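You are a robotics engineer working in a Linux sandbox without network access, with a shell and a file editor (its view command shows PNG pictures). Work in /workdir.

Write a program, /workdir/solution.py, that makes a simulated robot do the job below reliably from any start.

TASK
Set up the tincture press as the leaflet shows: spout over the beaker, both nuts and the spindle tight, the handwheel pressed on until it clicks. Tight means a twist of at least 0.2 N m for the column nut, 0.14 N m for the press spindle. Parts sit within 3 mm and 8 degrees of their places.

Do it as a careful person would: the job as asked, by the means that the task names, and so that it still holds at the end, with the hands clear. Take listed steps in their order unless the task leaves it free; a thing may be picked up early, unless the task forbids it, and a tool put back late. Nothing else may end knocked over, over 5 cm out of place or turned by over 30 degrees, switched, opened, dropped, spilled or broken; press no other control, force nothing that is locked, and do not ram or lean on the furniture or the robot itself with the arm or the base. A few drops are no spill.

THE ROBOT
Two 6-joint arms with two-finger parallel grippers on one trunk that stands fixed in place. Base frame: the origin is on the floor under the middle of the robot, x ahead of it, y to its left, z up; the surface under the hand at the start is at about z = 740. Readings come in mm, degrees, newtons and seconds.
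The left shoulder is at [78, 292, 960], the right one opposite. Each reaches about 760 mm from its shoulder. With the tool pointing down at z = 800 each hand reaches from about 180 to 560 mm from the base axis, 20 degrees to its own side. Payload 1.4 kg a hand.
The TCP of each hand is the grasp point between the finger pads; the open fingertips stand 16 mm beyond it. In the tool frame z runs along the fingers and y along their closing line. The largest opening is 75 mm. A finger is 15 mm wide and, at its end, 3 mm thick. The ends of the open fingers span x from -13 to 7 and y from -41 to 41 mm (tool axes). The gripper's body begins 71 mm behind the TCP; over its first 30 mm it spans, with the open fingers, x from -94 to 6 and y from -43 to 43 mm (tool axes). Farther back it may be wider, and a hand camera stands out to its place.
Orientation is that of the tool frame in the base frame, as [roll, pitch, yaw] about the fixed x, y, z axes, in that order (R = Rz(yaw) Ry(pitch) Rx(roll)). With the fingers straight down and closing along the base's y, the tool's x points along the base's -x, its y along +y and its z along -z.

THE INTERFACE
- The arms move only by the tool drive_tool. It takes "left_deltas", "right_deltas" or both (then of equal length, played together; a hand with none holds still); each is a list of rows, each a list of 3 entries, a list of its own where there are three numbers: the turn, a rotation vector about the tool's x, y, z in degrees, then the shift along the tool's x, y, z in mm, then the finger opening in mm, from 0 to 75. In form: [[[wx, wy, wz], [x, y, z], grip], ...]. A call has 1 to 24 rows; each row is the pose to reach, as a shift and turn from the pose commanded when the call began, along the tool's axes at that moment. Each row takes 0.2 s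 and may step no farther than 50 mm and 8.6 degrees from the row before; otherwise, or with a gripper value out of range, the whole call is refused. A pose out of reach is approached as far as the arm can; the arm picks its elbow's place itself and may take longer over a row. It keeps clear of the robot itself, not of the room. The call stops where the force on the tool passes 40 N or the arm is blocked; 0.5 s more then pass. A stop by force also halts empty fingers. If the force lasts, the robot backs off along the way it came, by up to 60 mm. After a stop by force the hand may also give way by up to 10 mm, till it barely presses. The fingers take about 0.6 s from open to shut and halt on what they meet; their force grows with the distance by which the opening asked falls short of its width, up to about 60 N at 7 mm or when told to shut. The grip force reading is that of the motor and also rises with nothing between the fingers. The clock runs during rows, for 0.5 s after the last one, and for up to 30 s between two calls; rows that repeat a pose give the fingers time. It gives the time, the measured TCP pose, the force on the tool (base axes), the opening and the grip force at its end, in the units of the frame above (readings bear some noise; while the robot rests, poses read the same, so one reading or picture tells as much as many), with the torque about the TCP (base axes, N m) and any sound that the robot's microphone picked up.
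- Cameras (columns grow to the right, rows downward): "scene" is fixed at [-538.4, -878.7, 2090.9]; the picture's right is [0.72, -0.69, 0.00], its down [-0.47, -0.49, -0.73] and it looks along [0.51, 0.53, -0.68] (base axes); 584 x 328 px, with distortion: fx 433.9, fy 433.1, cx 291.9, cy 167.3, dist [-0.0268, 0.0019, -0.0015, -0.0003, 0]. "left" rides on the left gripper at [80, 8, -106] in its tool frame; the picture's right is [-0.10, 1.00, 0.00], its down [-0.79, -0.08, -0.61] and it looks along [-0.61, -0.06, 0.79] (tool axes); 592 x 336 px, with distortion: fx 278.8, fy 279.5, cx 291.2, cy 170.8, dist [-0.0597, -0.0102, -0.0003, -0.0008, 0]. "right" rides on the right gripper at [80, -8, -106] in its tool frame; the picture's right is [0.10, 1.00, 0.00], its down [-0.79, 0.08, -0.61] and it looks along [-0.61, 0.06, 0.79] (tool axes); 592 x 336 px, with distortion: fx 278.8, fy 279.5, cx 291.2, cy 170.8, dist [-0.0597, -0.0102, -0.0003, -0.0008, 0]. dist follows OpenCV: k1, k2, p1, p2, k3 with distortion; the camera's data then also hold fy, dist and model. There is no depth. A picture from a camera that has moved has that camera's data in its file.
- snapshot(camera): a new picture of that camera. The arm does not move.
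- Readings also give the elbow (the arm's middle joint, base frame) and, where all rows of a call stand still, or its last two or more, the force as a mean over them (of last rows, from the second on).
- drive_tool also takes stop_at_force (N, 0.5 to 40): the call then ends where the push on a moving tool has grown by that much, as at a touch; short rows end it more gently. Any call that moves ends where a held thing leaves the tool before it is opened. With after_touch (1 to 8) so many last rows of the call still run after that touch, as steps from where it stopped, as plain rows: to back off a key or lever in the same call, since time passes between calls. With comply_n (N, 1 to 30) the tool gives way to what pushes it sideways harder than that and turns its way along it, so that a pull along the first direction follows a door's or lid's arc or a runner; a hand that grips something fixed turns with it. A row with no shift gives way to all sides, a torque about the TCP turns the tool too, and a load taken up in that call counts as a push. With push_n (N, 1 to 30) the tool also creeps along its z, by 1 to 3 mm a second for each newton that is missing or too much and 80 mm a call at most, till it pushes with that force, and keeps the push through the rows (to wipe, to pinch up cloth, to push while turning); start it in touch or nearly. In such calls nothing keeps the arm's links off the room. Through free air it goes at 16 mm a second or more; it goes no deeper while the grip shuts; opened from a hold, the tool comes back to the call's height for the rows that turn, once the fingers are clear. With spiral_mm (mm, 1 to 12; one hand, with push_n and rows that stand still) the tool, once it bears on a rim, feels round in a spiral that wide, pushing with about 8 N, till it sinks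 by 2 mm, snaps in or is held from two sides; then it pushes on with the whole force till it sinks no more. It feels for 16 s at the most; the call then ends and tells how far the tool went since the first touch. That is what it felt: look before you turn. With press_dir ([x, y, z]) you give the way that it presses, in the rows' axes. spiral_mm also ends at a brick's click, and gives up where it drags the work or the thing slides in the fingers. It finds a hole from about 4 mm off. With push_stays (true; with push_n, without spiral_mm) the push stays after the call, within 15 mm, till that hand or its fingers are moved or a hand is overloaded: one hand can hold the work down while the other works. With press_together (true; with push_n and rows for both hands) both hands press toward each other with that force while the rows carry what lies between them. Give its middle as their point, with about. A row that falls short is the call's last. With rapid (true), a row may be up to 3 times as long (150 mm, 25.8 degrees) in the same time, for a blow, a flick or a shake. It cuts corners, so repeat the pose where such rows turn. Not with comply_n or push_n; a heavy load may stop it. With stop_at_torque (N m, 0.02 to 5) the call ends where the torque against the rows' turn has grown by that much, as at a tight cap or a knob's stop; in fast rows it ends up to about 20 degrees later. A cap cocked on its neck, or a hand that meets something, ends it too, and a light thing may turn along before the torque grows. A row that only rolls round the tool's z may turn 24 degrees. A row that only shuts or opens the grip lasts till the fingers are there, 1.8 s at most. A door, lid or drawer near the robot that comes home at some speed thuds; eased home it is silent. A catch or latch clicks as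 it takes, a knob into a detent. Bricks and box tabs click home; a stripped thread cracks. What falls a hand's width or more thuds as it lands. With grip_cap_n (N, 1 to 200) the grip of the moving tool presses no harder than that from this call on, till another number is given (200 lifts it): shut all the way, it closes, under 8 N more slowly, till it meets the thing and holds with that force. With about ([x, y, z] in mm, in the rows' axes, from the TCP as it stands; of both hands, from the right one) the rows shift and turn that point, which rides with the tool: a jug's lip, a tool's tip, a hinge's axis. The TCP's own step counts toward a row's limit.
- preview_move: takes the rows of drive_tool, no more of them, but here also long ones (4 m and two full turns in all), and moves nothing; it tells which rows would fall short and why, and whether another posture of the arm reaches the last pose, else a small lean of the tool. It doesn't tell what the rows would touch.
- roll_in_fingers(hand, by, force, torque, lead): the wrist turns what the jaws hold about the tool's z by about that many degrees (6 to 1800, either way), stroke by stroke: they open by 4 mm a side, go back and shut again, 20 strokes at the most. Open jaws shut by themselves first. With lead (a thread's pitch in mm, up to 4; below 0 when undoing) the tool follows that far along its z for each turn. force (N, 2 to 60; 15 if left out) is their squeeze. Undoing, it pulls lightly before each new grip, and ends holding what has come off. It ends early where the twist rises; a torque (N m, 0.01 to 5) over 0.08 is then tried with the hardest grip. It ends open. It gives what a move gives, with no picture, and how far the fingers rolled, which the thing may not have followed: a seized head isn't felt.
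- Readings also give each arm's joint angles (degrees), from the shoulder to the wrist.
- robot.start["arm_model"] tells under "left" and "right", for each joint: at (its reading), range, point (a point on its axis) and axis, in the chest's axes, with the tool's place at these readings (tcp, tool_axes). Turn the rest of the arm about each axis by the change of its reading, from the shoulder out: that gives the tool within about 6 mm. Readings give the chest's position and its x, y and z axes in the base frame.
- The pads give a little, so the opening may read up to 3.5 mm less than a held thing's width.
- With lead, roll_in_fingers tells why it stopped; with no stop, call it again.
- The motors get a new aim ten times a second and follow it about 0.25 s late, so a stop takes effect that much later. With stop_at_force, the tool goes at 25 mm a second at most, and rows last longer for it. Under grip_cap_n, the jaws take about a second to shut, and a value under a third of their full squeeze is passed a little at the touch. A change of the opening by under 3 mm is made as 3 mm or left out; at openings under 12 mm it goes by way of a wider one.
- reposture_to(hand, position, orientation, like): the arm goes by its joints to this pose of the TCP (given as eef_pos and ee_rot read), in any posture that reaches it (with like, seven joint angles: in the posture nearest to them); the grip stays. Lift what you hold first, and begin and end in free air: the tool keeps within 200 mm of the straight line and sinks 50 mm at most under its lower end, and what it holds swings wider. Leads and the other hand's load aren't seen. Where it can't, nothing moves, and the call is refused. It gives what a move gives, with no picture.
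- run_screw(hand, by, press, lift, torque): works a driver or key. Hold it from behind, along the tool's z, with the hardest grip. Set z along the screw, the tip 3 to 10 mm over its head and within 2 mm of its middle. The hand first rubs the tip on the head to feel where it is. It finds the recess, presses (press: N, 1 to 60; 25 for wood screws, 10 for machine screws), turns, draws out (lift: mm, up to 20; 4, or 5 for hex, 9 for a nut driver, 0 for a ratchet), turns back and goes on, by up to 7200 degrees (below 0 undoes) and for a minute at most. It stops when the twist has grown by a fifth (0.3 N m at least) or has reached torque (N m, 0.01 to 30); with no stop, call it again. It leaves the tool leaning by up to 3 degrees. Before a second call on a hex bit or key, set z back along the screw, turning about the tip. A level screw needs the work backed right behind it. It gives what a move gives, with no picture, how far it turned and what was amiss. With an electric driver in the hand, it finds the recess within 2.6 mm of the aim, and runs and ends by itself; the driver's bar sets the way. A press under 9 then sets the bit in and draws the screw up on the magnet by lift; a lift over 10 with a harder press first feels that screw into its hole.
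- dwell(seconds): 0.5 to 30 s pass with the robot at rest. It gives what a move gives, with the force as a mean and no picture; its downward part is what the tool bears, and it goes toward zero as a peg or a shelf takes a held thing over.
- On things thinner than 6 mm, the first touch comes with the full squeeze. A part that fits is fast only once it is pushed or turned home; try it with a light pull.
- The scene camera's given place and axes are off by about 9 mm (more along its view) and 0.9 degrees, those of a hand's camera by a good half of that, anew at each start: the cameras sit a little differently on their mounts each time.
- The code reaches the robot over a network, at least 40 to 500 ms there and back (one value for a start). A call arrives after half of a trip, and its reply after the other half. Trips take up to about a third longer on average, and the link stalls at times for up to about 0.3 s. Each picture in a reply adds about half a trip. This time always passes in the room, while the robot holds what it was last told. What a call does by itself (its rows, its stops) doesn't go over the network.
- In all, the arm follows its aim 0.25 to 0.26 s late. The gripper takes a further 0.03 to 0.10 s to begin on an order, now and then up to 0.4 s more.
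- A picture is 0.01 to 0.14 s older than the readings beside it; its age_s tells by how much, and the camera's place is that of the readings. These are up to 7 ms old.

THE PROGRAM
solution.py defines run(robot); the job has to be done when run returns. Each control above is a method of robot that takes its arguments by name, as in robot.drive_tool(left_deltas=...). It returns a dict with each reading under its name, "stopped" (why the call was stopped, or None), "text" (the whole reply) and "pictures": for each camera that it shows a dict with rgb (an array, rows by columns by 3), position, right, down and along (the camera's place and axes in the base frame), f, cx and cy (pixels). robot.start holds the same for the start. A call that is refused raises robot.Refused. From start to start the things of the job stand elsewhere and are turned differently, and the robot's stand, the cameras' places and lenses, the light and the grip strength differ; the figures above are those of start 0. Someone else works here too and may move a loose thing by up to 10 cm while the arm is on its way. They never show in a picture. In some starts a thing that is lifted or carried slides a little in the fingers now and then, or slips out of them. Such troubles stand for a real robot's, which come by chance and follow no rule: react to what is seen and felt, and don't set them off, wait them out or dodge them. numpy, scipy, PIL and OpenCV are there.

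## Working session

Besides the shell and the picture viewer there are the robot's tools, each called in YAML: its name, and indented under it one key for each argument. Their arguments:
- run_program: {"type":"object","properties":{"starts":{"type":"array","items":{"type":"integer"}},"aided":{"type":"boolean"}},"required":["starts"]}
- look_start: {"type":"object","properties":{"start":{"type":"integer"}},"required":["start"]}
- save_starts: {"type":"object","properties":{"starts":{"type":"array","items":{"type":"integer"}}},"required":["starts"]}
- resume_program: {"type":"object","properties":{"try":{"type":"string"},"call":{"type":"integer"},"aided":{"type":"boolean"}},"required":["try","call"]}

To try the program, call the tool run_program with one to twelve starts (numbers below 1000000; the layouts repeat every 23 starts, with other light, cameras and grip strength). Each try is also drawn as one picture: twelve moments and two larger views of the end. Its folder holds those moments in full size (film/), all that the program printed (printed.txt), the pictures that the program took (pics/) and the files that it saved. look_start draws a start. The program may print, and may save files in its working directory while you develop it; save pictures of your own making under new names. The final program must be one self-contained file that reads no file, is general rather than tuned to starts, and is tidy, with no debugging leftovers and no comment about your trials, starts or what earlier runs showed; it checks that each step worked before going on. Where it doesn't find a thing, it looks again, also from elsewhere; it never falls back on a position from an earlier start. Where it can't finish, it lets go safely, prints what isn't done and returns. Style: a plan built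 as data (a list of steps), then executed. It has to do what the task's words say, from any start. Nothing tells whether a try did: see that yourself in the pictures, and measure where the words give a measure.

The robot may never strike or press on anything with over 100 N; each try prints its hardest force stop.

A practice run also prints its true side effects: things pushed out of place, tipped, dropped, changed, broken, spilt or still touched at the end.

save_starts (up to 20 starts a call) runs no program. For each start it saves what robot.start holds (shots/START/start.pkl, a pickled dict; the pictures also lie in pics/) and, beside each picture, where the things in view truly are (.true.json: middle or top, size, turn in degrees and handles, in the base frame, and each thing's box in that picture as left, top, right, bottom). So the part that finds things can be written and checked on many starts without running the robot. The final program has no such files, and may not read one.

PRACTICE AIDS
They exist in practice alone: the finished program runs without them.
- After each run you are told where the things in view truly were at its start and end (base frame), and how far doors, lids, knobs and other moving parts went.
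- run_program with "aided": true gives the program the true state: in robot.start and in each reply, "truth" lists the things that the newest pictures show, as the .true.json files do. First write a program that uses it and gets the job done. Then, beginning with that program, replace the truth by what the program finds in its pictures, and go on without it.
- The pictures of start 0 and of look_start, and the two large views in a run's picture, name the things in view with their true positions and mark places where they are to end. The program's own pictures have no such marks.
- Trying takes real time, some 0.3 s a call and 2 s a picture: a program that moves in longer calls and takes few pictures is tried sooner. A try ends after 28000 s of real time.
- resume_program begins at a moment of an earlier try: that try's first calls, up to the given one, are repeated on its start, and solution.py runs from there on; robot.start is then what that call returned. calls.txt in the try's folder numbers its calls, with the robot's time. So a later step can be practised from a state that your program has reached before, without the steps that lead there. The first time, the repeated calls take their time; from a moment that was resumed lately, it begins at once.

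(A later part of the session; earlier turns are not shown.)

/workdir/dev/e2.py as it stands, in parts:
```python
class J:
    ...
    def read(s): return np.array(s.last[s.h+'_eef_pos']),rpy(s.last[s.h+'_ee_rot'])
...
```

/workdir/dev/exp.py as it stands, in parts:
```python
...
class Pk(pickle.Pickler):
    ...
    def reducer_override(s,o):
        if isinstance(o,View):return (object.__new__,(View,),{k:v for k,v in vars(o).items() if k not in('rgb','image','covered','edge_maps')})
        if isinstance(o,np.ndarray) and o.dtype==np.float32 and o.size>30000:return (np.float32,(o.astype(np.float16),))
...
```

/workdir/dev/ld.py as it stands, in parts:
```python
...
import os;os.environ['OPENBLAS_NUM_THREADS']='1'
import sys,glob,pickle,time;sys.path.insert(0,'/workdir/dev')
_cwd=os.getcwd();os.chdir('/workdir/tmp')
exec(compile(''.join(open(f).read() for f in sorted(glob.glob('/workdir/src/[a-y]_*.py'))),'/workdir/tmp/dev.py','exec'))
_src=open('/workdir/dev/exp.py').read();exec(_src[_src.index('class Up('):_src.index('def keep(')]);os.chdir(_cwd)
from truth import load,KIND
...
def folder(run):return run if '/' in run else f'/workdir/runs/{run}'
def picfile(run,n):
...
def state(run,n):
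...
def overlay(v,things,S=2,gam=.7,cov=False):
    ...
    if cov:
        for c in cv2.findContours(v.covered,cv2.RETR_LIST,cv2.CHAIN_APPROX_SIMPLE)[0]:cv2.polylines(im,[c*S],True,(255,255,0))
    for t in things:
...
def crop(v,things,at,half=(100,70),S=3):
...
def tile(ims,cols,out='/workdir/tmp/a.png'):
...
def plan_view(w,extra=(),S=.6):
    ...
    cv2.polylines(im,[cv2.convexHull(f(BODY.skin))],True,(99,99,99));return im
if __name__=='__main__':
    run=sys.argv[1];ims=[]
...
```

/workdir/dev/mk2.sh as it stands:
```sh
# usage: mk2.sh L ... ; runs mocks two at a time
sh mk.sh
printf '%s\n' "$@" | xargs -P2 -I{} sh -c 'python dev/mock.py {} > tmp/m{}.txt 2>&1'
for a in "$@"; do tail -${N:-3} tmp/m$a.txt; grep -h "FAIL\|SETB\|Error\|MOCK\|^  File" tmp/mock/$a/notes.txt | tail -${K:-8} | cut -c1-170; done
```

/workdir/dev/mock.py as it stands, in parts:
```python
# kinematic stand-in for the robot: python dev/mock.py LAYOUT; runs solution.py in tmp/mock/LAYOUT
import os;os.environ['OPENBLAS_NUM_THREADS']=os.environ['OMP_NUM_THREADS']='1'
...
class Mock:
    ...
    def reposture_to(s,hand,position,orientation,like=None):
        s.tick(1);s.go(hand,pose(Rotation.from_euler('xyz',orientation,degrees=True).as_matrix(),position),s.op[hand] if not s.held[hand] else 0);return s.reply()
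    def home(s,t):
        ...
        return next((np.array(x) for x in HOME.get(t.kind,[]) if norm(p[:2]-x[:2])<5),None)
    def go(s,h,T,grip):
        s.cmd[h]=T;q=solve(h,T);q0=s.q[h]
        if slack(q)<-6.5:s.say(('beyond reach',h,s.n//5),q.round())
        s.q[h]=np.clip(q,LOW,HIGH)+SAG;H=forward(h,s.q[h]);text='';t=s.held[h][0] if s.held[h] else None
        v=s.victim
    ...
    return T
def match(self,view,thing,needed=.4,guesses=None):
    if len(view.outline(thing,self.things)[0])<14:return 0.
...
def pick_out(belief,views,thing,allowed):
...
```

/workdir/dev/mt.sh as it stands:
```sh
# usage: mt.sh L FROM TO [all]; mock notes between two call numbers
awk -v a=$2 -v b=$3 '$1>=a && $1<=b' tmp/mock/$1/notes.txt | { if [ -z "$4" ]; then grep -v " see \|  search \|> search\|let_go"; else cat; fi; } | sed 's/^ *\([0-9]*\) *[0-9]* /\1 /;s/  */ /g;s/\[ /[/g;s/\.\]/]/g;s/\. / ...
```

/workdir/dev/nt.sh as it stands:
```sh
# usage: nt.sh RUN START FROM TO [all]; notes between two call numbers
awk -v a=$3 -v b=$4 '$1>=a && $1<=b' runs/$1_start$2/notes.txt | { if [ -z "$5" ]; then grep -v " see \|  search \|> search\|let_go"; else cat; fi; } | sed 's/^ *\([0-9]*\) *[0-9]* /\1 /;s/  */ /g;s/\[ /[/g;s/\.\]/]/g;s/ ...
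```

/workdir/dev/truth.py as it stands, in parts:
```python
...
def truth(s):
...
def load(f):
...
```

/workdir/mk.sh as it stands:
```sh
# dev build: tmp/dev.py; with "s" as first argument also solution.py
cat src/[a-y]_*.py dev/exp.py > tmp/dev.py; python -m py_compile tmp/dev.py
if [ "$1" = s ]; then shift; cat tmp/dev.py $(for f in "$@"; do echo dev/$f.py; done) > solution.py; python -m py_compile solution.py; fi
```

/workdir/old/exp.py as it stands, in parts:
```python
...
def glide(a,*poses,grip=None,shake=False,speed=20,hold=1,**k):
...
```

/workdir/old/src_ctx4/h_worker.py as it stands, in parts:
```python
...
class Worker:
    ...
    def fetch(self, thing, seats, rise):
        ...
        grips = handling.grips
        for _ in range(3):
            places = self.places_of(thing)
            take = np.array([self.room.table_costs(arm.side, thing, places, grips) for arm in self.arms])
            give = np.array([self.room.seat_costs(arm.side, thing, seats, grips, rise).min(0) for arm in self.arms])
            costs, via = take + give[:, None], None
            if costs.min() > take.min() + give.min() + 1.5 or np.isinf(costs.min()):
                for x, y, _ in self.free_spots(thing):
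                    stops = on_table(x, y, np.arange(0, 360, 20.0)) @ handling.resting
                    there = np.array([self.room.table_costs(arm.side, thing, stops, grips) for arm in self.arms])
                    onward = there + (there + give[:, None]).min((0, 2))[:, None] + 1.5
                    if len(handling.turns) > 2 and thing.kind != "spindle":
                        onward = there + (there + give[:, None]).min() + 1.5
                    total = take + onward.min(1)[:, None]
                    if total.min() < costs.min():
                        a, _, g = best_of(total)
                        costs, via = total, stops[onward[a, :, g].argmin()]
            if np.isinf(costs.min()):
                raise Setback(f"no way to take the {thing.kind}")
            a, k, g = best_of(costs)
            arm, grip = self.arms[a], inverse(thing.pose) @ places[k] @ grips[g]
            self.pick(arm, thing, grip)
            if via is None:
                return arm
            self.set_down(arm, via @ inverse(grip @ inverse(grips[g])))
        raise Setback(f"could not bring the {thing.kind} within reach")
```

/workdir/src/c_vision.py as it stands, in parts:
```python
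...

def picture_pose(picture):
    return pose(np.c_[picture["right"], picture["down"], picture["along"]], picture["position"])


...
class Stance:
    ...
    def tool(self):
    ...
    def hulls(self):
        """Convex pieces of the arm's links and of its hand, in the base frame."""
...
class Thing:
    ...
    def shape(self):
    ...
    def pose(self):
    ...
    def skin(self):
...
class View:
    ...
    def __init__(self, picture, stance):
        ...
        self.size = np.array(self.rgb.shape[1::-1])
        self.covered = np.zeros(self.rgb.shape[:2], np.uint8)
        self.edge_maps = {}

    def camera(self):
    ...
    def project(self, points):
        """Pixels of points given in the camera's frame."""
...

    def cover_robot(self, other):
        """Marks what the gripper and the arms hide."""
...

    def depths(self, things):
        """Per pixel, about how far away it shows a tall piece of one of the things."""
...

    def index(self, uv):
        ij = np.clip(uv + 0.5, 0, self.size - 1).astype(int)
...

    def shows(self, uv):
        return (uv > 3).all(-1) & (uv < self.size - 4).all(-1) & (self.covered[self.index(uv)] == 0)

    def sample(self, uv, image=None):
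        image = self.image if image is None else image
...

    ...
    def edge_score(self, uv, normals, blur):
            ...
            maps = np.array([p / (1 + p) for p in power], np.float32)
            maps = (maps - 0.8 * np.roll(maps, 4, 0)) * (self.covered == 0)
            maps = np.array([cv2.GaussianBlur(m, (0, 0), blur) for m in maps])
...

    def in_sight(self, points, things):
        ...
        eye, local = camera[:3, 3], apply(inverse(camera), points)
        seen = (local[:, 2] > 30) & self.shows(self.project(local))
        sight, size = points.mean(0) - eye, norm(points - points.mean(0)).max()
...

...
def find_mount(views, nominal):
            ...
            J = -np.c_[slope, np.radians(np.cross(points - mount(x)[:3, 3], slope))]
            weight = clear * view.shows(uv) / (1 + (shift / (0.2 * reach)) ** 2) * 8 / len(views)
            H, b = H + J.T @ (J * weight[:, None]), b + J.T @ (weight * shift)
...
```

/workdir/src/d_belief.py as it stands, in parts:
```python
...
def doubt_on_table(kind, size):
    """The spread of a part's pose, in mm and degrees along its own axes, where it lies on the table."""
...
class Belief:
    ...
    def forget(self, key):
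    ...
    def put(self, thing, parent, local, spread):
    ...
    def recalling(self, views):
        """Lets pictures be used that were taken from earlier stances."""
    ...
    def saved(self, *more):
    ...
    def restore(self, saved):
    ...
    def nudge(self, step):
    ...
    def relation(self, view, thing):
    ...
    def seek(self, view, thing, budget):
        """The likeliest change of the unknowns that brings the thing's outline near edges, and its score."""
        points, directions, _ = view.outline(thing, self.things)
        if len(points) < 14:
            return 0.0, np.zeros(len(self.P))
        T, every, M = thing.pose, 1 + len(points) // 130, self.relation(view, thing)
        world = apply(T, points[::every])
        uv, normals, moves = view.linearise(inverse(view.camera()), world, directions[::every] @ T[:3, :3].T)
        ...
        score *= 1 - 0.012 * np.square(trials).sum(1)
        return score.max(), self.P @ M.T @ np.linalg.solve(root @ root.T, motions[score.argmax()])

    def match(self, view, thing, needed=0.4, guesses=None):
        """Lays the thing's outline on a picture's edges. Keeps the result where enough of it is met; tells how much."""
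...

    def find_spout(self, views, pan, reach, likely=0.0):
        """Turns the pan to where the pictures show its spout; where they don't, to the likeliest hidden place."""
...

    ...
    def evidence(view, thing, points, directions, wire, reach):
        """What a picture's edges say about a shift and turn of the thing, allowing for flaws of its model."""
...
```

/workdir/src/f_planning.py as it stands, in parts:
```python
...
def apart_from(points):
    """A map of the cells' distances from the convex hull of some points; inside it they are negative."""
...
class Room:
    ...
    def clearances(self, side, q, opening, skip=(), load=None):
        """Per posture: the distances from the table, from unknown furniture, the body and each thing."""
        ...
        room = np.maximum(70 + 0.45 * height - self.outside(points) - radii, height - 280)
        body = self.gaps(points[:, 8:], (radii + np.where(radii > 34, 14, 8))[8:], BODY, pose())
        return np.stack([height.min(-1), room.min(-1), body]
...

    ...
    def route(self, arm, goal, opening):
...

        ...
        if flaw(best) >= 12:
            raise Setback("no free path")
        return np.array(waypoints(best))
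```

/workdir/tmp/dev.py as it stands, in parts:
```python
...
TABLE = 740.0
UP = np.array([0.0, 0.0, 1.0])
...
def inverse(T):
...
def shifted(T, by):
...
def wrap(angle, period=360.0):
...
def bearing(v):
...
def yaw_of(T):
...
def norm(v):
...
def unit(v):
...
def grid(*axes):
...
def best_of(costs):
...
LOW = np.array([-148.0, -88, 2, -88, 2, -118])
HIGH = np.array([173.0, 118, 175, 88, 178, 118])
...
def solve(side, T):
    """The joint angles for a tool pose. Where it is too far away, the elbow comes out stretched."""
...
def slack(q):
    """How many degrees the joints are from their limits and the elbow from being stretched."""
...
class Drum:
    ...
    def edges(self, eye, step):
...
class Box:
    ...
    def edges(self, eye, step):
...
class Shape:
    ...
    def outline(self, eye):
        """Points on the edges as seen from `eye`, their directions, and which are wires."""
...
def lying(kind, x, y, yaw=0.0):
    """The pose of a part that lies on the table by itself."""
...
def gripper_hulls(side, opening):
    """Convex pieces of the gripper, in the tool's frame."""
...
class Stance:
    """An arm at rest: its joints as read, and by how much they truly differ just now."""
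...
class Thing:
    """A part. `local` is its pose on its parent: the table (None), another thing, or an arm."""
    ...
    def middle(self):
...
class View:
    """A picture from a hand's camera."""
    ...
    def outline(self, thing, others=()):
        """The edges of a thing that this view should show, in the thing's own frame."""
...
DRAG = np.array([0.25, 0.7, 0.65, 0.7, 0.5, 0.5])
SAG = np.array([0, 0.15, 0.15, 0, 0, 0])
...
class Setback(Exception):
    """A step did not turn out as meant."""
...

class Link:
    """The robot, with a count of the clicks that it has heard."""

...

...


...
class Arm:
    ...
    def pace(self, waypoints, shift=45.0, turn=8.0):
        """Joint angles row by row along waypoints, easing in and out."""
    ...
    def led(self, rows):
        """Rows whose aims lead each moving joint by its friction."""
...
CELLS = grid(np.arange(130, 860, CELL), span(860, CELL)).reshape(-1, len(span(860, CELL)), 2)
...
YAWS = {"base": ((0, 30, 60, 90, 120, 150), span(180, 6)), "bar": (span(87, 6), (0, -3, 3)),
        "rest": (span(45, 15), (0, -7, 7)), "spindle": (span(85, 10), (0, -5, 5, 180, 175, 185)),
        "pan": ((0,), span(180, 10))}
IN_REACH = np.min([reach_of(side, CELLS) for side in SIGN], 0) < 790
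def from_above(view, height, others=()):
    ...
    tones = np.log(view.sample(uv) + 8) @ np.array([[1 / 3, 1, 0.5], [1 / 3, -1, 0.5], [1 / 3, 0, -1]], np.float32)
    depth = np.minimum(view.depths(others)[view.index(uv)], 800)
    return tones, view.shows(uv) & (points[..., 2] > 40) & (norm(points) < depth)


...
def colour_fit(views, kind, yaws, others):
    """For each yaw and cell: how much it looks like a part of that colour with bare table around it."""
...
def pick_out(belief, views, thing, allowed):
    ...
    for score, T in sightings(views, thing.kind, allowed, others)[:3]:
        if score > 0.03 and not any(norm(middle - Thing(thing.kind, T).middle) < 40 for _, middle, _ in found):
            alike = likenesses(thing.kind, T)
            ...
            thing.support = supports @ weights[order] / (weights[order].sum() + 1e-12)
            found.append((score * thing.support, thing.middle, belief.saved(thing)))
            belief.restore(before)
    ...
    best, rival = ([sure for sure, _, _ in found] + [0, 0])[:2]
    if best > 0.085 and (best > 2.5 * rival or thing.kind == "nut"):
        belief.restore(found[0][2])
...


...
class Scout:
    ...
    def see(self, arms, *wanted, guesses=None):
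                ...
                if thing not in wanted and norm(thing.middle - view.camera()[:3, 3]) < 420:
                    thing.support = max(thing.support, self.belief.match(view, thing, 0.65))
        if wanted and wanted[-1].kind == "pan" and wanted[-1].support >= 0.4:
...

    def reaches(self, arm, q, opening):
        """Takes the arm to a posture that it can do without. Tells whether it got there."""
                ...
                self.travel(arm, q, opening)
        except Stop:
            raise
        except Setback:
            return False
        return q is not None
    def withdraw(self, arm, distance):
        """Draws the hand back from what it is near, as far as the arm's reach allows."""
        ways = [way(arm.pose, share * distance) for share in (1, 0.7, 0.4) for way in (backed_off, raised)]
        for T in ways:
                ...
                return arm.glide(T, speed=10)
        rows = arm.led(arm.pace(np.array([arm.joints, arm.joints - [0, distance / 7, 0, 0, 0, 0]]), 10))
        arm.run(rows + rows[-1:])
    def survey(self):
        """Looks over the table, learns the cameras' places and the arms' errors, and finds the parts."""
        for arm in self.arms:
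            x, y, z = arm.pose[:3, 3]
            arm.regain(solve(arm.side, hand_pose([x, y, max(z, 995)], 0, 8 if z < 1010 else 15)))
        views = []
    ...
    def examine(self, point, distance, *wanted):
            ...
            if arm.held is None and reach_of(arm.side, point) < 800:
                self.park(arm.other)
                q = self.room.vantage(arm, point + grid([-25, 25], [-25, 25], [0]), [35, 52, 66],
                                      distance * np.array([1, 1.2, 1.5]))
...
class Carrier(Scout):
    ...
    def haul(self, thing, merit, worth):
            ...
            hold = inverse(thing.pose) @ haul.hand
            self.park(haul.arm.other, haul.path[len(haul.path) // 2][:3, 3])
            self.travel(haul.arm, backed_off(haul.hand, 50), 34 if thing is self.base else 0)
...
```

```bash
cd /workdir/tmp; cat > e6.py <<'EOF'
from ed import *
sub('c_','''        self.covered = np.zeros(self.rgb.shape[:2], np.uint8)
''','''        self.free_depth = np.full(self.rgb.shape[:2], FAR, np.float32)
''')
cut('c_','    def cover_robot(self, other):','    def index(','''    def depths(self, hulls):
        """Per pixel, from which depth on one of the convex hulls hides things."""
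        depth, to_camera = np.full(self.rgb.shape[:2], FAR, np.float32), inverse(self.camera())
        for points in sorted((apply(to_camera, hull) for hull in hulls), key=lambda points: -points[:, 2].min()):
            ahead, behind = points[points[:, 2] > 10, None], points[points[:, 2] <= 10]
            if len(ahead):
                cuts = behind + (ahead - behind) * (10 - behind[:, 2:]) / (ahead - behind)[..., 2:]
                corners = self.project(np.vstack([*ahead, *cuts])).round().astype(np.int32)
                cv2.fillConvexPoly(depth, cv2.convexHull(corners), points[:, 2].min())
        return depth

    def cover_robot(self, other):
        """Marks what the gripper, the arms and the robot's platform hide."""
        own = [apply(self.stance.tool(), hull) for hull in gripper_hulls(self.arm.side, self.stance.opening)]
        rest = self.stance.hulls()[0][:1] + sum(other.hulls(), [])
        rest += [grid([100, 162], [y, y + 50], [850, 895]) for y in range(-450, 450, 50)]
        self.free_depth = cv2.erode(self.depths(rest) * (self.depths(own) == FAR), np.ones((7, 7), np.uint8))

''')
cut('c_','    def shows(self, uv):','    def sample','''    def shows(self, uv, depth):
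        return (uv > 3).all(-1) & (uv < self.size - 4).all(-1) & (self.free_depth[self.index(uv)] > depth)

''')
sub('c_','* (self.covered == 0)','* (self.free_depth != 0)')
sub('c_','self.shows(self.project(local))','self.shows(self.project(local), local[:, 2])')
sub('c_','view.shows(uv) /','view.shows(uv, 0) /')
sub('c_','''def picture_pose(picture):''','''FAR = 9999.0


def picture_pose(picture):''')
sub('g_','''    depth = np.minimum(view.depths(others)[view.index(uv)], 800)
    return tones, view.shows(uv) & (points[..., 2] > 40) & (norm(points) < depth)
''','''    pieces = [apply(thing.pose, np.vstack(solid.skin())) for thing in others for solid in thing.shape.solids]
    tall = cv2.dilate(view.depths([piece for piece in pieces if piece[:, 2].max() > TABLE + 45]), np.ones((9, 9), np.uint8))
    ahead = (points[..., 2] > 40) & (norm(points) < 800)
    return tones, ahead & view.shows(uv, points[..., 2]) & (points[..., 2] < tall[view.index(uv)] + 30)
''')
cut('h_','        ways = [way(arm.pose, share','        rows = arm.led(arm.pace(np.array([arm.joints, arm.joints -','''        ways, shares = unit(np.outer([0.5, 0, 1.5, 50], UP) - arm.pose[:3, 2]), np.array([0.2, 0.4, 0.7, 1])
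        hands = shifted(arm.pose, distance * shares[:, None] * ways[:, None])
        q = solve(arm.side, hands)
        gaps = np.where(slack(q) > -2, self.room.clearances(arm.side, q, arm.opening)[..., 2:].min(-1), -np.inf)
        merit = np.minimum.accumulate(np.minimum(gaps, 2), 1) + 12 * shares - 0.3 * np.arange(len(ways))[:, None]
        if np.isfinite(merit.max()):
            return arm.glide(hands[best_of(-merit)], speed=10)
''')
sub('f_','''        body = self.gaps(points[:, 8:],''','''        body = self.gaps(points[..., 8:, :],''')
sub('dev/exp.py',"'covered'","'free_depth'")
sub('dev/ld.py',"cv2.findContours(v.covered,","cv2.findContours((v.free_depth<FAR).astype(np.uint8),")
EOF
python e6.py; cd ..; grep -n "covered" src/*.py; git diff --stat 2>/dev/null | tail -1; grep -n "def depths" -A10 old/src_018/c_vision.py | tail -3
```

```text
src/e_arms.py:122:        covered = np.r_[0, np.cumsum(row_length(poses[:-1], poses[1:], shift, turn) + 1e-6)]
src/e_arms.py:123:        steps = np.ones(math.ceil(covered[-1]) + (covered[-1] > 2))
src/e_arms.py:124:        if covered[-1] > 2:
src/e_arms.py:126:        marks = np.cumsum(steps) / steps.sum() * covered[-1]
src/e_arms.py:127:        return list(np.array([np.interp(marks, covered, column) for column in fine.T]).T)
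134-                    cv2.fillConvexPoly(depth, cv2.convexHull(self.project(points).astype(np.int32)), norm(points).mean())
135-        return cv2.erode(depth, np.ones((9, 9), np.uint8))
136-
```

```bash
cd /workdir; sed -i 's/tall = cv2.dilate(/tall = cv2.erode(/' src/g_finding.py; grep -n "spindle" runs/018_start20/notes.txt | head -8 | cut -c1-200; sh dev/nt.sh 018 20 20 40 all | cut -c1-100 | head -20; python - <<'EOF'
import sys;sys.path.insert(0,'dev')
from truth import truth
print([t for t in truth(20) if t[0] in('spindle','base','rest')])
EOF
```

```text
9:  17   16  search spindle . .
44:  63  158  > search False spindle s0.00 e[-624  -97 -708] z11 t0/83
20 see l
20 examine [693.2 310.4 751.7] 285.5
22 see l
22 examine [680.4 123.5 751.1] 285.5
24 see l
24 examine [290 0 750] 285.5
26 see l
26 examine [290 -200 750] 285.5
29 see r
29 examine [290 200 750] 285.5
32 see l
32 examine [470 0 750] 285.5
34 see l
34 examine [290 -400 750] 285.5
37 see r
37 examine [290 400 750] 285.5
40 see l
40 examine [470 -200 750] 285.5
[('base', 506.0, 140.0, -90.0), ('spindle', 624.0, 97.0, 134.0), ('rest', 488.0, -200.0, -90.0)]
```

```bash
cd /workdir; cat >> dev/ld.py <<'EOF'
def views_of(run,w,ns):
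    out=[]
    for n in ns:
        f=picfile(run,n);p=load(f);arm=w.arms[0 if 'left' in f else 1];v=View(p,Stance(arm,solve(arm.side,picture_pose(p)@inverse(arm.nominal)),75.));v.cover_robot(arm.other.stance);v.n=n;out.append(v)
    return out
def snaps(run,a,b):return [n for n in (int(l.split()[0]) for l in open(f'{folder(run)}/calls.txt') if 'snapshot' in l) if a<=n<=b]
EOF
python - <<'EOF'
import re
s=open('/workdir/dev/ld.py').read();i=s.index("if __name__");j=s.index("def views_of");open('/workdir/dev/ld.py','w').write(s[:i]+s[j:]+s[i:j])
EOF
cat > tmp/t15.py <<'EOF'
import sys;sys.path.insert(0,'/workdir/dev')
from ld import *
run='018_start20';w=state(run,'step01');V=views_of(run,w,snaps(run,0,63));print([v.n for v in V])
t=Thing('spindle',lying('spindle',624,97,134));ims=[];others=[o for o in w.things]
near=norm(CELLS-[624,97])<40
for v in V:
    k=len(v.outline(t,others)[0])
    if k>25:
        m=colour_fit([v],'spindle',YAWS['spindle'][0],others).max(0);print(v.n,k,round(norm(v.camera()[:3,3]-t.middle)),'col',m[near].max().round(2),'edge',edge_fit([v],t,others)[0].round(2));ims.append(crop(v,[],t.middle,(50,36),3))
tile(ims[:8],4)
for vs in (V[:10],V[:12],V[:13]):print([(round(float(s),3),T[:2,3].round()) for s,T in sightings(vs,'spindle',IN_REACH&np.all([apart_from(o.skin)>6 for o in others],0),others)],colour_fit(vs,'spindle',YAWS['spindle'][0],others).max(0)[near].max())
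EOF
python tmp/t15.py
```

```text
[4, 5, 7, 8, 10, 11, 13, 14, 16, 17, 20, 22, 24, 26, 29, 32, 34, 37, 40, 43, 46, 49, 52, 54, 57, 60, 63]
5 126 546 col 0.31 edge 0.13
7 98 546 col 0.27 edge 0.24
14 146 704 col 0.25 edge 0.2
20 120 305 col 0.32 edge 0.24
24 125 282 col 0.32 edge 0.34
43 143 540 col 0.24 edge 0.2
52 38 478 col 0.01 edge 0.31
54 30 293 col 0.11 edge 0.21
57 115 466 col 0.24 edge 0.2
63 106 509 col 0.31 edge 0.19
[(0.05, array([604., 138.])), (0.025, array([358., 122.])), (0.015, array([620., 360.])), (0.015, array([ 678., -106.]))] 0.19239415
[(0.073, array([604., 138.])), (0.063, array([697., 259.])), (0.025, array([358., 122.])), (0.012, array([ 678., -106.]))] 0.20512156
[(0.08, array([602., 142.])), (0.069, array([697., 259.])), (0.025, array([358., 122.])), (0.016, array([ 686., -110.]))] 0.21478103
```

View /workdir/tmp/a.png

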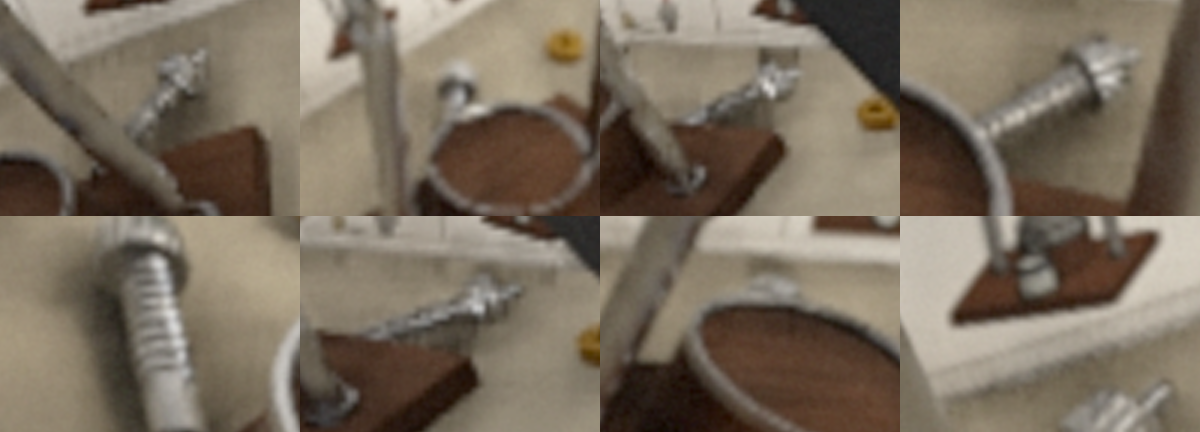

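```bash
cd /workdir; cat > tmp/t16.py <<'EOF'
import sys;sys.path.insert(0,'/workdir/dev')
from ld import *
run='018_start20';w=state(run,'step01');V=views_of(run,w,snaps(run,0,63));b=w.belief
thing=w.part('spindle');others=list(w.things);allowed=IN_REACH&np.all([apart_from(o.skin)>6 for o in others],0)
for views in (V[:10],V[:11],V[:13],V[:17],V):
  with b.recalling(views):
    before=b.saved(thing);out=[]
    for score,T in sightings(views,'spindle',allowed,others)[:3]:
        b.put(thing,None,T,doubt_on_table('spindle',6))
        weights=np.array([len(view.outline(thing,others)[0])/norm(view.camera()[:3,3]-thing.middle)**3 for view in views]);order=np.argsort(-weights)[:4]
        s=np.array([b.match(views[k],thing,.4) for k in order]);out.append(f'{score:.3f} {thing.middle[:2].round()} {bearing(-thing.pose[:3,2]):.0f} {s} {[views[k].n for k in order]}');b.restore(before)
    print(len(views),' | '.join(out))
EOF
python tmp/t16.py
```

```text
10 0.050 [623. 104.] 115 [0.49 0.59 0.47 0.5 ] [5, 7, 14, 4] | 0.025 [354. 164.] -85 [0.04 0.11 0.18 0.19] [16, 7, 13, 10] | 0.015 [573. 364.] -5 [0.28 0.44 0.24 0.37] [7, 10, 4, 13]
11 0.073 [628. 100.] 127 [0.52 0.47 0.78 0.62] [20, 5, 7, 14] | 0.045 [686. 303.] -81 [0.52 0.43 0.38 0.4 ] [20, 10, 4, 13] | 0.025 [354. 164.] -85 [0.04 0.11 0.18 0.19] [16, 7, 13, 10]
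13 0.080 [626. 104.] 131 [0.41 0.45 0.76 0.49] [24, 20, 7, 5] | 0.069 [690. 296.] -74 [0.24 0.72 0.68 0.35] [22, 24, 20, 10] | 0.025 [354. 164.] -85 [0.04 0.11 0.18 0.19] [16, 7, 13, 10]
17 0.076 [624. 105.] 130 [0.41 0.45 0.49 0.75] [24, 20, 5, 7] | 0.069 [690. 296.] -74 [0.24 0.72 0.38 0.69] [22, 24, 32, 20] | 0.025 [358. 160.] -85 [0.25 0.12 0.14 0.18] [32, 16, 7, 10]
27 0.071 [687. 300.] -73 [0.24 0.3  0.72 0.39] [22, 60, 24, 46] | 0.056 [629. 103.] 131 [0.41 0.46 0.72 0.68] [24, 20, 57, 54] | 0.017 [350. 252.] 80 [0.17 0.17 0.21 0.2 ] [32, 40, 7, 10]
```

```bash
cd /workdir; cat > tmp/t17.py <<'EOF'
import sys;sys.path.insert(0,'/workdir/dev')
from ld import *
run='018_start20';w=state(run,'step01');views=views_of(run,w,snaps(run,0,24));b=w.belief
thing=w.part('spindle');others=list(w.things);allowed=IN_REACH&np.all([apart_from(o.skin)>6 for o in others],0);ims=[]
with b.recalling(views):
    before=b.saved(thing)
    for score,T in sightings(views,'spindle',allowed,others)[:2]:
        b.put(thing,None,T,doubt_on_table('spindle',6))
        weights=np.array([len(view.outline(thing,others)[0])/norm(view.camera()[:3,3]-thing.middle)**3 for view in views]);order=np.argsort(-weights)[:3]
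        for k in order:b.match(views[k],thing,.4)
        ims+=[crop(views[k],w.things,thing.middle,(64,56),3) for k in order];b.restore(before)
tile(ims,3)
EOF
python tmp/t17.py
```

```text
(no output)
```

View /workdir/tmp/a.png

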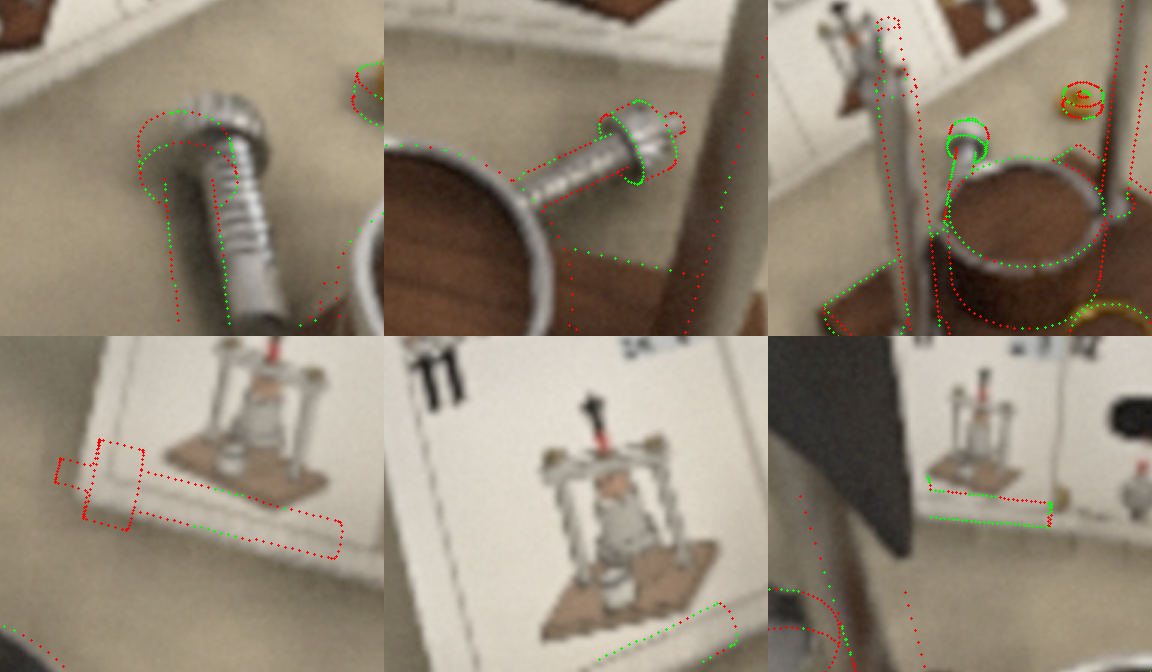

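```bash
cd /workdir; cat > tmp/t18.py <<'EOF'
import sys;sys.path.insert(0,'/workdir/dev')
from ld import *
run='018_start20';w=state(run,'step01');views=views_of(run,w,snaps(run,0,24));b=w.belief
thing=w.part('spindle');others=list(w.things);v=views[-1];ims=[]
with b.recalling(views):
    before=b.saved(thing)
    for d in (-12,-6,0,6,12):
        b.put(thing,None,lying('spindle',624+d*.7,100+d*.7,134),doubt_on_table('spindle',2))
        sc=b.seek(v,thing,12000)[0];s=b.match(v,thing,.2);print(d,round(float(sc),2),round(s,2),thing.middle[:2].round(),round(bearing(-thing.pose[:3,2])));ims.append(crop(v,[thing],thing.middle,(36,56),3));b.restore(before)
tile(ims,5)
EOF
python tmp/t18.py
```

```text
-12 0.35 0.77 [618.  93.] 133
-6 0.38 0.74 [621.  96.] 133
0 0.39 0.76 [624.  99.] 134
6 0.39 0.37 [629. 105.] 132
12 0.39 0.44 [632. 108.] 133
```

View /workdir/tmp/a.png

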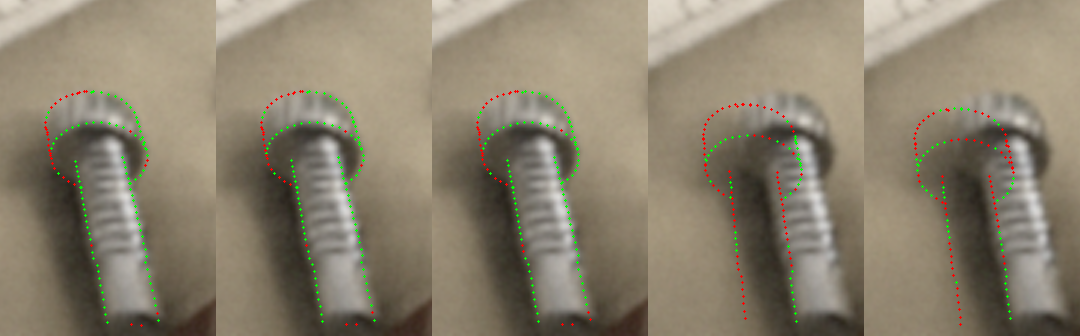

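```bash
cd /workdir/tmp; cat > e7.py <<'EOF'
from ed import *
sub('d_','"""The likeliest change of the unknowns that brings the thing\'s outline near edges, and its score."""','"""Scores and changes of the unknowns that bring the thing\'s outline near edges, each in another way."""')
sub('d_','''            return 0.0, np.zeros(len(self.P))
        T, every''','''            return
        T, every''')
cut('d_','        return score.max(), self.P @ M.T','    def find_spout','''        for _ in range(3):
            k = score.argmax()
            if score[k] > 0:
                yield score[k], self.P @ M.T @ np.linalg.solve(root @ root.T, motions[k])
            score[norm((trials - trials[k]) * reach) < 12] = 0

    def refine(self, view, thing, x):
        """Applies a change of the unknowns and improves on it. Tells which share of the outline then meets edges."""
        self.nudge(x)
        for k, reach in enumerate((3, 3, 2, 2)):
            if k in (0, 2):
                outline = view.outline(thing, self.things)
            if len(outline[0]) < 8:
                return 0.0
            H, b, met = self.evidence(view, thing, *outline, reach)
            M = self.relation(view, thing)
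            gain = self.P @ M.T @ inverse(np.eye(6) + H @ M @ self.P @ M.T)
            step = gain @ (b + H @ M @ x) - x
            self.nudge(step)
            x = x + step
        P = self.P - gain @ H @ M @ self.P
        self.P = (P + P.T) / 2
        return met / max(len(outline[0]), 24)

    def match(self, view, thing, needed=0.4, guesses=None, tries=3):
        """Lays the thing's outline on a picture's edges. Keeps the result where enough of it is met; tells how much."""
        before, starts = self.saved(), []
        for thing.local in [thing.local] if guesses is None else guesses:
            starts += [(*start, thing.local) for start in self.seek(view, thing, 12000 if guesses is None else 3000)]
        starts.sort(key=lambda start: -start[0])
        best, after = 0.0, before
        for score, x, local in starts[:tries]:
            if best < 0.62 and score > 0.7 * starts[0][0]:
                self.restore(before)
                thing.local = local
                support = self.refine(view, thing, x)
                if support > 1.25 * best:
                    best, after = support, self.saved()
        self.restore(after if best >= needed else before)
        return best

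''')
sub('h_','self.belief.match(view, thing, 0.65))','self.belief.match(view, thing, 0.65, tries=1))')
sub('g_','found.append((score * thing.support, ','found.append((score * thing.support ** 2, ')
sub('g_','best > 0.085 and','best > 0.04 and')
sub('dev/mock.py','needed=.4,guesses=None):','needed=.4,guesses=None,tries=0):')
EOF
python e7.py; cat > t19.py <<'EOF'
import sys;sys.path.insert(0,'/workdir/dev')
from ld import *
from truth import truth
_s=sightings
for run in sys.argv[1:]:
    w=state(run,'step01');V=views_of(run,w,snaps(run,0,24 if run.endswith('20') else 17));b=w.belief;tr=truth(int(run.split('start')[1]));t0=time.process_time()
    for k in (0,1):
        for v,o in zip(V[k:10:2],V[1-k:10:2]):v.cover_robot(o.stance)
    for t in list(w.things):b.forget(t);w.things.remove(t);t.local=pose()
    out=[]
    with b.recalling(V):
        for t in w.parts:
            ok,l=pick_out(b,V,t,IN_REACH)
            if not ok:out.append(f'{t.kind}:NO');continue
            c=t.middle if t.kind!='pan' else apply(t.pose,np.array([0,-11.6,11]));x=min([x for x in tr if x[0]==t.kind],key=lambda x:norm(c[:2]-x[1:3]));e=norm(c[:2]-x[1:3])
            y=wrap((bearing(-t.pose[:3,2]) if t.kind=='spindle' else yaw_of(t.pose))-x[3],180 if t.kind=='bar' else 360) if t.kind in('pan','base','bar','spindle') else 0
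            if e>9 or abs(y)>6 or t.support<.55:out.append(f'{t.kind}:e{e:.0f},y{y:.0f},s{t.support:.2f}')
    print(run,round(time.process_time()-t0),*out,flush=True)
EOF
(python t19.py 018_start0 018_start1 018_start2 018_start3 018_start5 > o1.txt 2>&1 &  python t19.py 018_start7 018_start11 018_start14 018_start18 018_start20 > o2.txt 2>&1; wait); cat o1.txt o2.txt; grep -h "END cpu" ../runs/018*/notes.txt | tr '\n' ' '
```

```text
018_start0 13 pan:e2,y0,s0.49 beaker:e6,y0,s0.46
018_start1 13 piston:e10,y0,s0.72 spindle:e5,y-4,s0.54 beaker:NO
018_start2 13 wheel:e11,y0,s0.92 spindle:e2,y7,s0.45 beaker:e2,y0,s0.42
018_start3 10 block:e15,y0,s0.83 herb:e21,y0,s0.53 wheel:e11,y0,s0.89 piston:e16,y0,s0.79 base:e16,y-2,s0.80 rest:e15,y0,s0.86 pan:e12,y-1,s0.68 bar:e20,y-1,s0.81 basket:e18,y0,s0.82 nut:e15,y0,s0.97 nut:e9,y0,s0.97 spindle:e9,y-4,s0.56 beaker:NO
018_start5 11 pan:e12,y-10,s0.72 basket:e9,y0,s0.89 spindle:e4,y-6,s0.55 beaker:e4,y0,s0.51
018_start7 12 plate:e17,y0,s0.67 base:e10,y-1,s0.51 rest:e13,y0,s0.88 pan:e14,y0,s0.44 bar:e13,y-2,s0.76 basket:e9,y0,s0.71 nut:e9,y0,s0.91 nut:e13,y0,s0.96 spindle:e15,y0,s0.66 beaker:NO
018_start11 12 wheel:e10,y0,s0.92 piston:e14,y0,s0.75 spindle:e10,y7,s0.53 beaker:e6,y0,s0.50
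018_start14 12 beaker:e6,y0,s0.43
018_start18 9 block:e13,y0,s0.91 plate:e28,y0,s0.84 herb:e13,y0,s0.61 piston:e12,y0,s0.83 basket:e12,y0,s0.79 nut:e12,y0,s0.89 spindle:e11,y-1,s0.72 beaker:e12,y0,s0.60
018_start20 16 herb:e4,y0,s0.52 spindle:NO beaker:e3,y0,s0.48
 134  253 END cpu 37  543  962 END cpu 276  283  555 END cpu 84  813 1894 END cpu 110  189  415 END cpu 50  193  318 END cpu 47  737 1547 END cpu 373  631  974 END cpu 123   95  181 END cpu 42  196  468 END cpu 103 
```

```bash
cd /workdir/tmp; cat > t20.py <<'EOF'
import sys;sys.path.insert(0,'/workdir/dev')
from ld import *
from truth import truth
for a in sys.argv[1:]:
  r,kind,upto=a.split(':');run='018_start'+r
  w=state(run,'step01');views=views_of(run,w,snaps(run,0,int(upto)));b=w.belief;tr=[x for x in truth(int(r)) if x[0]==kind]
  for k in (0,1):
        for v,o in zip(views[k:10:2],views[1-k:10:2]):v.cover_robot(o.stance)
  thing=w.part(kind);others=[o for o in w.things if o is not thing];allowed=IN_REACH&np.all([apart_from(o.skin)>6 for o in others],0)
  with b.recalling(views):
    before=b.saved(thing);out=[]
    for score,T in sightings(views,kind,allowed,others)[:3]:
        b.put(thing,None,T,doubt_on_table(kind,6))
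        weights=np.array([len(view.outline(thing,others)[0])/norm(view.camera()[:3,3]-thing.middle)**3 for view in views]);order=np.argsort(-weights)[:4]
        s=np.array([b.match(views[k],thing,.4) for k in order]);out.append(f'{score:.3f} {thing.middle[:2].round()} {s} {s@weights[order]/weights[order].sum():.2f}');b.restore(before)
    print(a,tr[0][1:3],' | '.join(out))
EOF
python t20.py 20:spindle:24 1:beaker:17 3:beaker:17 7:beaker:17; for s in 1 3 7; do sh -c "cd ..; sh dev/nt.sh 018 $s 10 30 all | grep -i 'search\|examine' | head -5 | cut -c1-90"; done
```

```text
20:spindle:24 (624.0, 97.0) 0.080 [625. 100.] [0.73 0.42 0.79 0.47] 0.61 | 0.069 [690. 296.] [0.34 0.72 0.69 0.35] 0.45 | 0.025 [354. 164.] [0.1  0.11 0.23 0.19] 0.14
1:beaker:17 (320.0, -152.0) 0.198 [ 316. -151.] [0.33 0.55 0.51 0.48] 0.45 | 0.074 [361. 598.] [0.34 0.36 0.   0.63] 0.34 | 0.065 [226. 590.] [0.29 0.   0.   0.  ] 0.28
3:beaker:17 (651.0, -156.0) 0.053 [ 654. -169.] [0.51 0.43 0.54 0.52] 0.50 | 0.051 [241. 394.] [0.52 0.   0.   0.  ] 0.44 | 0.027 [ 632. -400.] [0.29 0.4  0.41 0.34] 0.35
7:beaker:17 (407.0, -268.0) 0.205 [ 407. -271.] [0.4  0.34 0.4  0.47] 0.38 | 0.055 [ 423. -647.] [0.43 0.34 0.46 0.47] 0.42
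17 search spindle  .
17 examine [425.5 -360 751 ] 285.5
20 > search True spindle s0.50 e[-4 -3 -1] z11 t83/83
17 search beaker  .
17 examine [656.1 -168.4 759.8] 271.4
20 examine [631.2 -400.6 759.8] 271.4
22 examine [239.1 398 759.8] 271.4
25 examine [290 0 750] 271.4
20 search beaker (.) .
20 > search True beaker s0.50 e[2 -2 0] z20 t0/0
```

```bash
cd /workdir/tmp; cat > e8.py <<'EOF'
from ed import *
cut('g_','            found.append((score * thing.support ** 2, ',None,'''            found.append((score * thing.support ** 2, thing.middle, belief.saved(thing), score * thing.support))
            belief.restore(before)
    found.sort(key=lambda entry: -entry[0])
    least, lead = (0.085, 2.5) if len(views) < 13 else (0.04, 1.6)
    if found and found[0][3] > least and (thing.kind == "nut" or all(found[0][0] > lead * rival[0] for rival in found[1:])):
        belief.restore(found[0][2])
        return True, []
    return False, [entry[1] for entry in found]
''')
sub('g_','''not any(norm(middle - Thing(thing.kind, T).middle) < 40 for _, middle, _ in found)''','''not any(norm(entry[1] - Thing(thing.kind, T).middle) < 40 for entry in found)''')
EOF
python e8.py; python t19.py 018_start20 018_start1; cd ..; N=1 K=4 sh dev/mk2.sh 3 4 5 6 7 8 9 10
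```

```text
018_start20 16 herb:e4,y0,s0.52 beaker:e2,y0,s0.48
018_start1 12 piston:e10,y0,s0.72 spindle:e5,y-4,s0.54 beaker:e2,y0,s0.43
L3 t 1733 calls 803 pics 278 cpu 123 not home: [] 
  28   36  MOCK load hits pan place_base
L4 t 1957 calls 928 pics 306 cpu 133 not home: [] 
 136  257 SETBACK no free path ['stack', 'fetch', 'take', 'park', 'travel', 'route']
 138  264  MOCK arms near plate 57
 678 1437 MOCK touch bar nut -1.5
 705 1491 SETBACK something holds the arm back ['screw_on', 'start_thread', 'insert', 'touch_down', 'settle']
L5 t 1752 calls 846 pics 294 cpu 99 not home: [] 
  46   69  MOCK load hits beaker place_base
 324  559    MOCK touch rest bar -3.4
 331  574   MOCK load hits rest bar
 333  580    MOCK DROPPED bar 333 9
L6 t 1539 calls 745 pics 258 cpu 56 not home: [] 
 255  410  MOCK touch base place_base -2.6
L7 t 1721 calls 850 pics 300 cpu 75 not home: [] 
 159  278      MOCK touch base plate -4.6
 216  383   MOCK touch base basket -6.6
L8 t 1924 calls 911 pics 306 cpu 139 not home: [] 
 376  687 SETBACK something holds the arm back ['stack', 'insert', 'touch_down', 'settle']
 384  706    MOCK DROPPED bar 384 15
 405  741 SETBACK something holds the arm back ['stack', 'insert', 'touch_down', 'settle']
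 413  759    MOCK DROPPED bar 413 17
L9 t 1694 calls 802 pics 280 cpu 128 not home: [] 
L10 t 804 calls 414 pics 182 cpu 168 not home: ['nut', 'nut', 'spindle', 'wheel'] no snap
 406  772 SETBACK the arms cannot get there ['screw_on', 'start_thread', 'fetch', 'take', 'best']
 408  780 SETBACK the arms cannot get there ['screw_on', 'start_thread', 'fetch', 'take', 'best']
 410  788 SETBACK the arms cannot get there ['screw_on', 'start_thread', 'fetch', 'take', 'best']
 412  796 FAILED 11 nut
```

```bash
cd /workdir; sh dev/mt.sh 10 372 406 | tail -8; echo; sh dev/mt.sh 8 366 384 all| tail -12; echo; sh dev/mt.sh 5 290 333 | grep -v confirm | tail -14; echo;  sh dev/mt.sh 7 205 217 all | tail -8; echo; sh dev/mt.sh 4 125 140 all | tail
```

```text
404 recover
406 start_thread nut
406 take nut .
406 free_up nut
406 draw_near nut
406 > plan_haul -
406 SETBACK the arms cannot get there ['screw_on', 'start_thread', 'fetch', 'take', 'best']
406 recover

368 see r bar s0.80 e[0 0 0] z77 t2/2
368 > grasp True local[4.7 -0 20.8] open30.0 pitch32 bar s0.80 e[0 0 0] z77 t2/2
368 insert R bar 180
372 see r l base s0.80 e[0 0 0] z102 t0/0 y0 bar s0.80 e[0 0 0] z251 t4/4
376 SETBACK something holds the arm back ['stack', 'insert', 'touch_down', 'settle']
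376 recover
379 set_down R  .
382 see r bar s0.80 e[0 0 0] z52 t4/4
384 let_go R - [443 134 740]p180 .
384 MOCK DROPPED bar 384 15

298 > plan_haul haul c6.3 R pt[72 0 17.8] pitch30 to[701 -104] way[]
301 drag R bar [72 0 17.8] [616 -125 774]p30 [633.8 -130.6 757.8]
308 > drag bar s0.80 e[0 0 0] z11 t0/0 at[702 -108 751] yaw-154
308 free_up bar
308 draw_near bar
308 > plan_haul haul c6.2 R pt[72 0 17.8] pitch30 to[696 -117] way[]
311 drag R bar [72 0 17.8] [631 -140 774]p30 [634.1 -153.6 757.8]
318 > drag bar s0.80 e[0 0 0] z11 t0/0 at[690 -126 751] yaw-145
321 grasp R bar [6 -0 19]p45
324 MOCK touch rest bar -3.4
329 > grasp True local[9.2 -0 18.1] open30.0 pitch50 bar s0.80 e[0 0 0] z86 t5/5
329 set_down R  .
331 MOCK load hits rest bar
333 MOCK DROPPED bar 333 9

210 > insert reach289 pitch10
211 let_go R base [349 -277 805]p180 .
215 see l r base s0.80 e[0 0 0] z102 t0/0 y0 pan s0.80 e[0 0 0] z73 t0/0 y0 plate s0.80 e[0 0 0] z70 t0/0
215 > stack rel[0 0 0] tilt0.0 yaw143 plate s0.80 e[0 0 0] z70 t0/0
215 DONE 4 plate
215 STEP 5 stand the basket round the plate
215 take basket .
216 MOCK touch base basket -6.6

131 > insert reach424 pitch0
132 let_go L base [407 56 803]p180 .
136 see r l base s0.80 e[0 0 0] z102 t0/0 y-0 pan s0.80 e[0 0 0] z73 t0/0 y-0
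136 > stack rel[0 0 0] tilt0.0 yaw-0 pan s0.80 e[0 0 0] z73 t0/0 y-0
136 DONE 3 pan
136 STEP 4 lay the drain plate on the pan's pin
136 take plate .
136 SETBACK no free path ['stack', 'fetch', 'take', 'park', 'travel', 'route']
136 recover
138 MOCK arms near plate 57
```

```bash
cd /workdir; cat > tmp/e9.py <<'EOF'
from ed import *
sub('dev/mock.py',"s.q[h]=np.clip(q,LOW,HIGH)+SAG;","arm=W.w.arms[h=='right'];q=np.clip(q,LOW,HIGH)+arm.sag-arm.droop;fr=DRAG*arm.friction*(not exact);s.q[h]=np.clip(q0,q-fr,q+fr);")
sub('dev/mock.py',"def go(s,h,T,grip):","def go(s,h,T,grip,exact=False):")
sub('dev/mock.py',"s.op[hand] if not s.held[hand] else 0);","s.op[hand] if not s.held[hand] else 0,True);")
sub('h_','''    def reaches(self, arm, q, opening):''','''    def make_way(self, arm, facing=None):
        """Parks the other arm; where this one bars its way, this one first."""
        try:
            self.park(arm.other, facing)
        except Barred:
            self.park(arm)
            self.park(arm.other, facing)

    def reaches(self, arm, q, opening):''')
sub('h_','''        except Stop:
            raise
        except Setback:
''','''        except Barred:
''')
sub('e_','''class Link:''','''class Barred(Setback):
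    """There is no free path."""


class Link:''')
sub('f_','raise Setback("no free path")','raise Barred("no free path")')
for f in 'h_','i_','j_':
    import re,glob
    p=glob.glob(f'/workdir/src/{f}*')[0];s=open(p).read()
    a,b=(s.split('    def reaches(') if f=='h_' else ('',s))
    b=b.replace('self.park(arm.other)','self.make_way(arm)').replace('self.park(haul.arm.other, ','self.make_way(haul.arm, ')
    open(p,'w').write(a+'    def reaches('+b if f=='h_' else b)
sub('j_','''            self.make_way(arm)
            T, grip = self.place''','''            self.park(arm.other)
            T, grip = self.place''')
sub('j_','''        for arm in self.arms:
            self.park(arm)
''','''        for arm in self.arms:
            self.make_way(arm)
''')
EOF
cd tmp; python e9.py; cd ..; KEEP=1 N=1 K=4 sh dev/mk2.sh 10 8; cat > tmp/t21.py <<'EOF'
import sys;sys.path.insert(0,'/workdir/dev')
from ld import *
tile([plan_view(state(f'/workdir/tmp/mock/{a.split(":")[0]}','step'+a.split(':')[1]),S=.42) for a in sys.argv[1:]],2)
EOF
python tmp/t21.py 10:01 10:11
```

```text
L10 t 659 calls 350 pics 166 cpu 136 not home: ['nut', 'nut', 'spindle', 'wheel'] no snap
 342  627 SETBACK the arms cannot get there ['screw_on', 'start_thread', 'fetch', 'take', 'best']
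 344  635 SETBACK the arms cannot get there ['screw_on', 'start_thread', 'fetch', 'take', 'best']
 346  643 SETBACK the arms cannot get there ['screw_on', 'start_thread', 'fetch', 'take', 'best']
 348  651 FAILED 11 nut
L8 t 1571 calls 743 pics 269 cpu 132 not home: [] 
  31   39  MOCK load hits pan place_base
  35   44  MOCK touch base place_base -9.1
```

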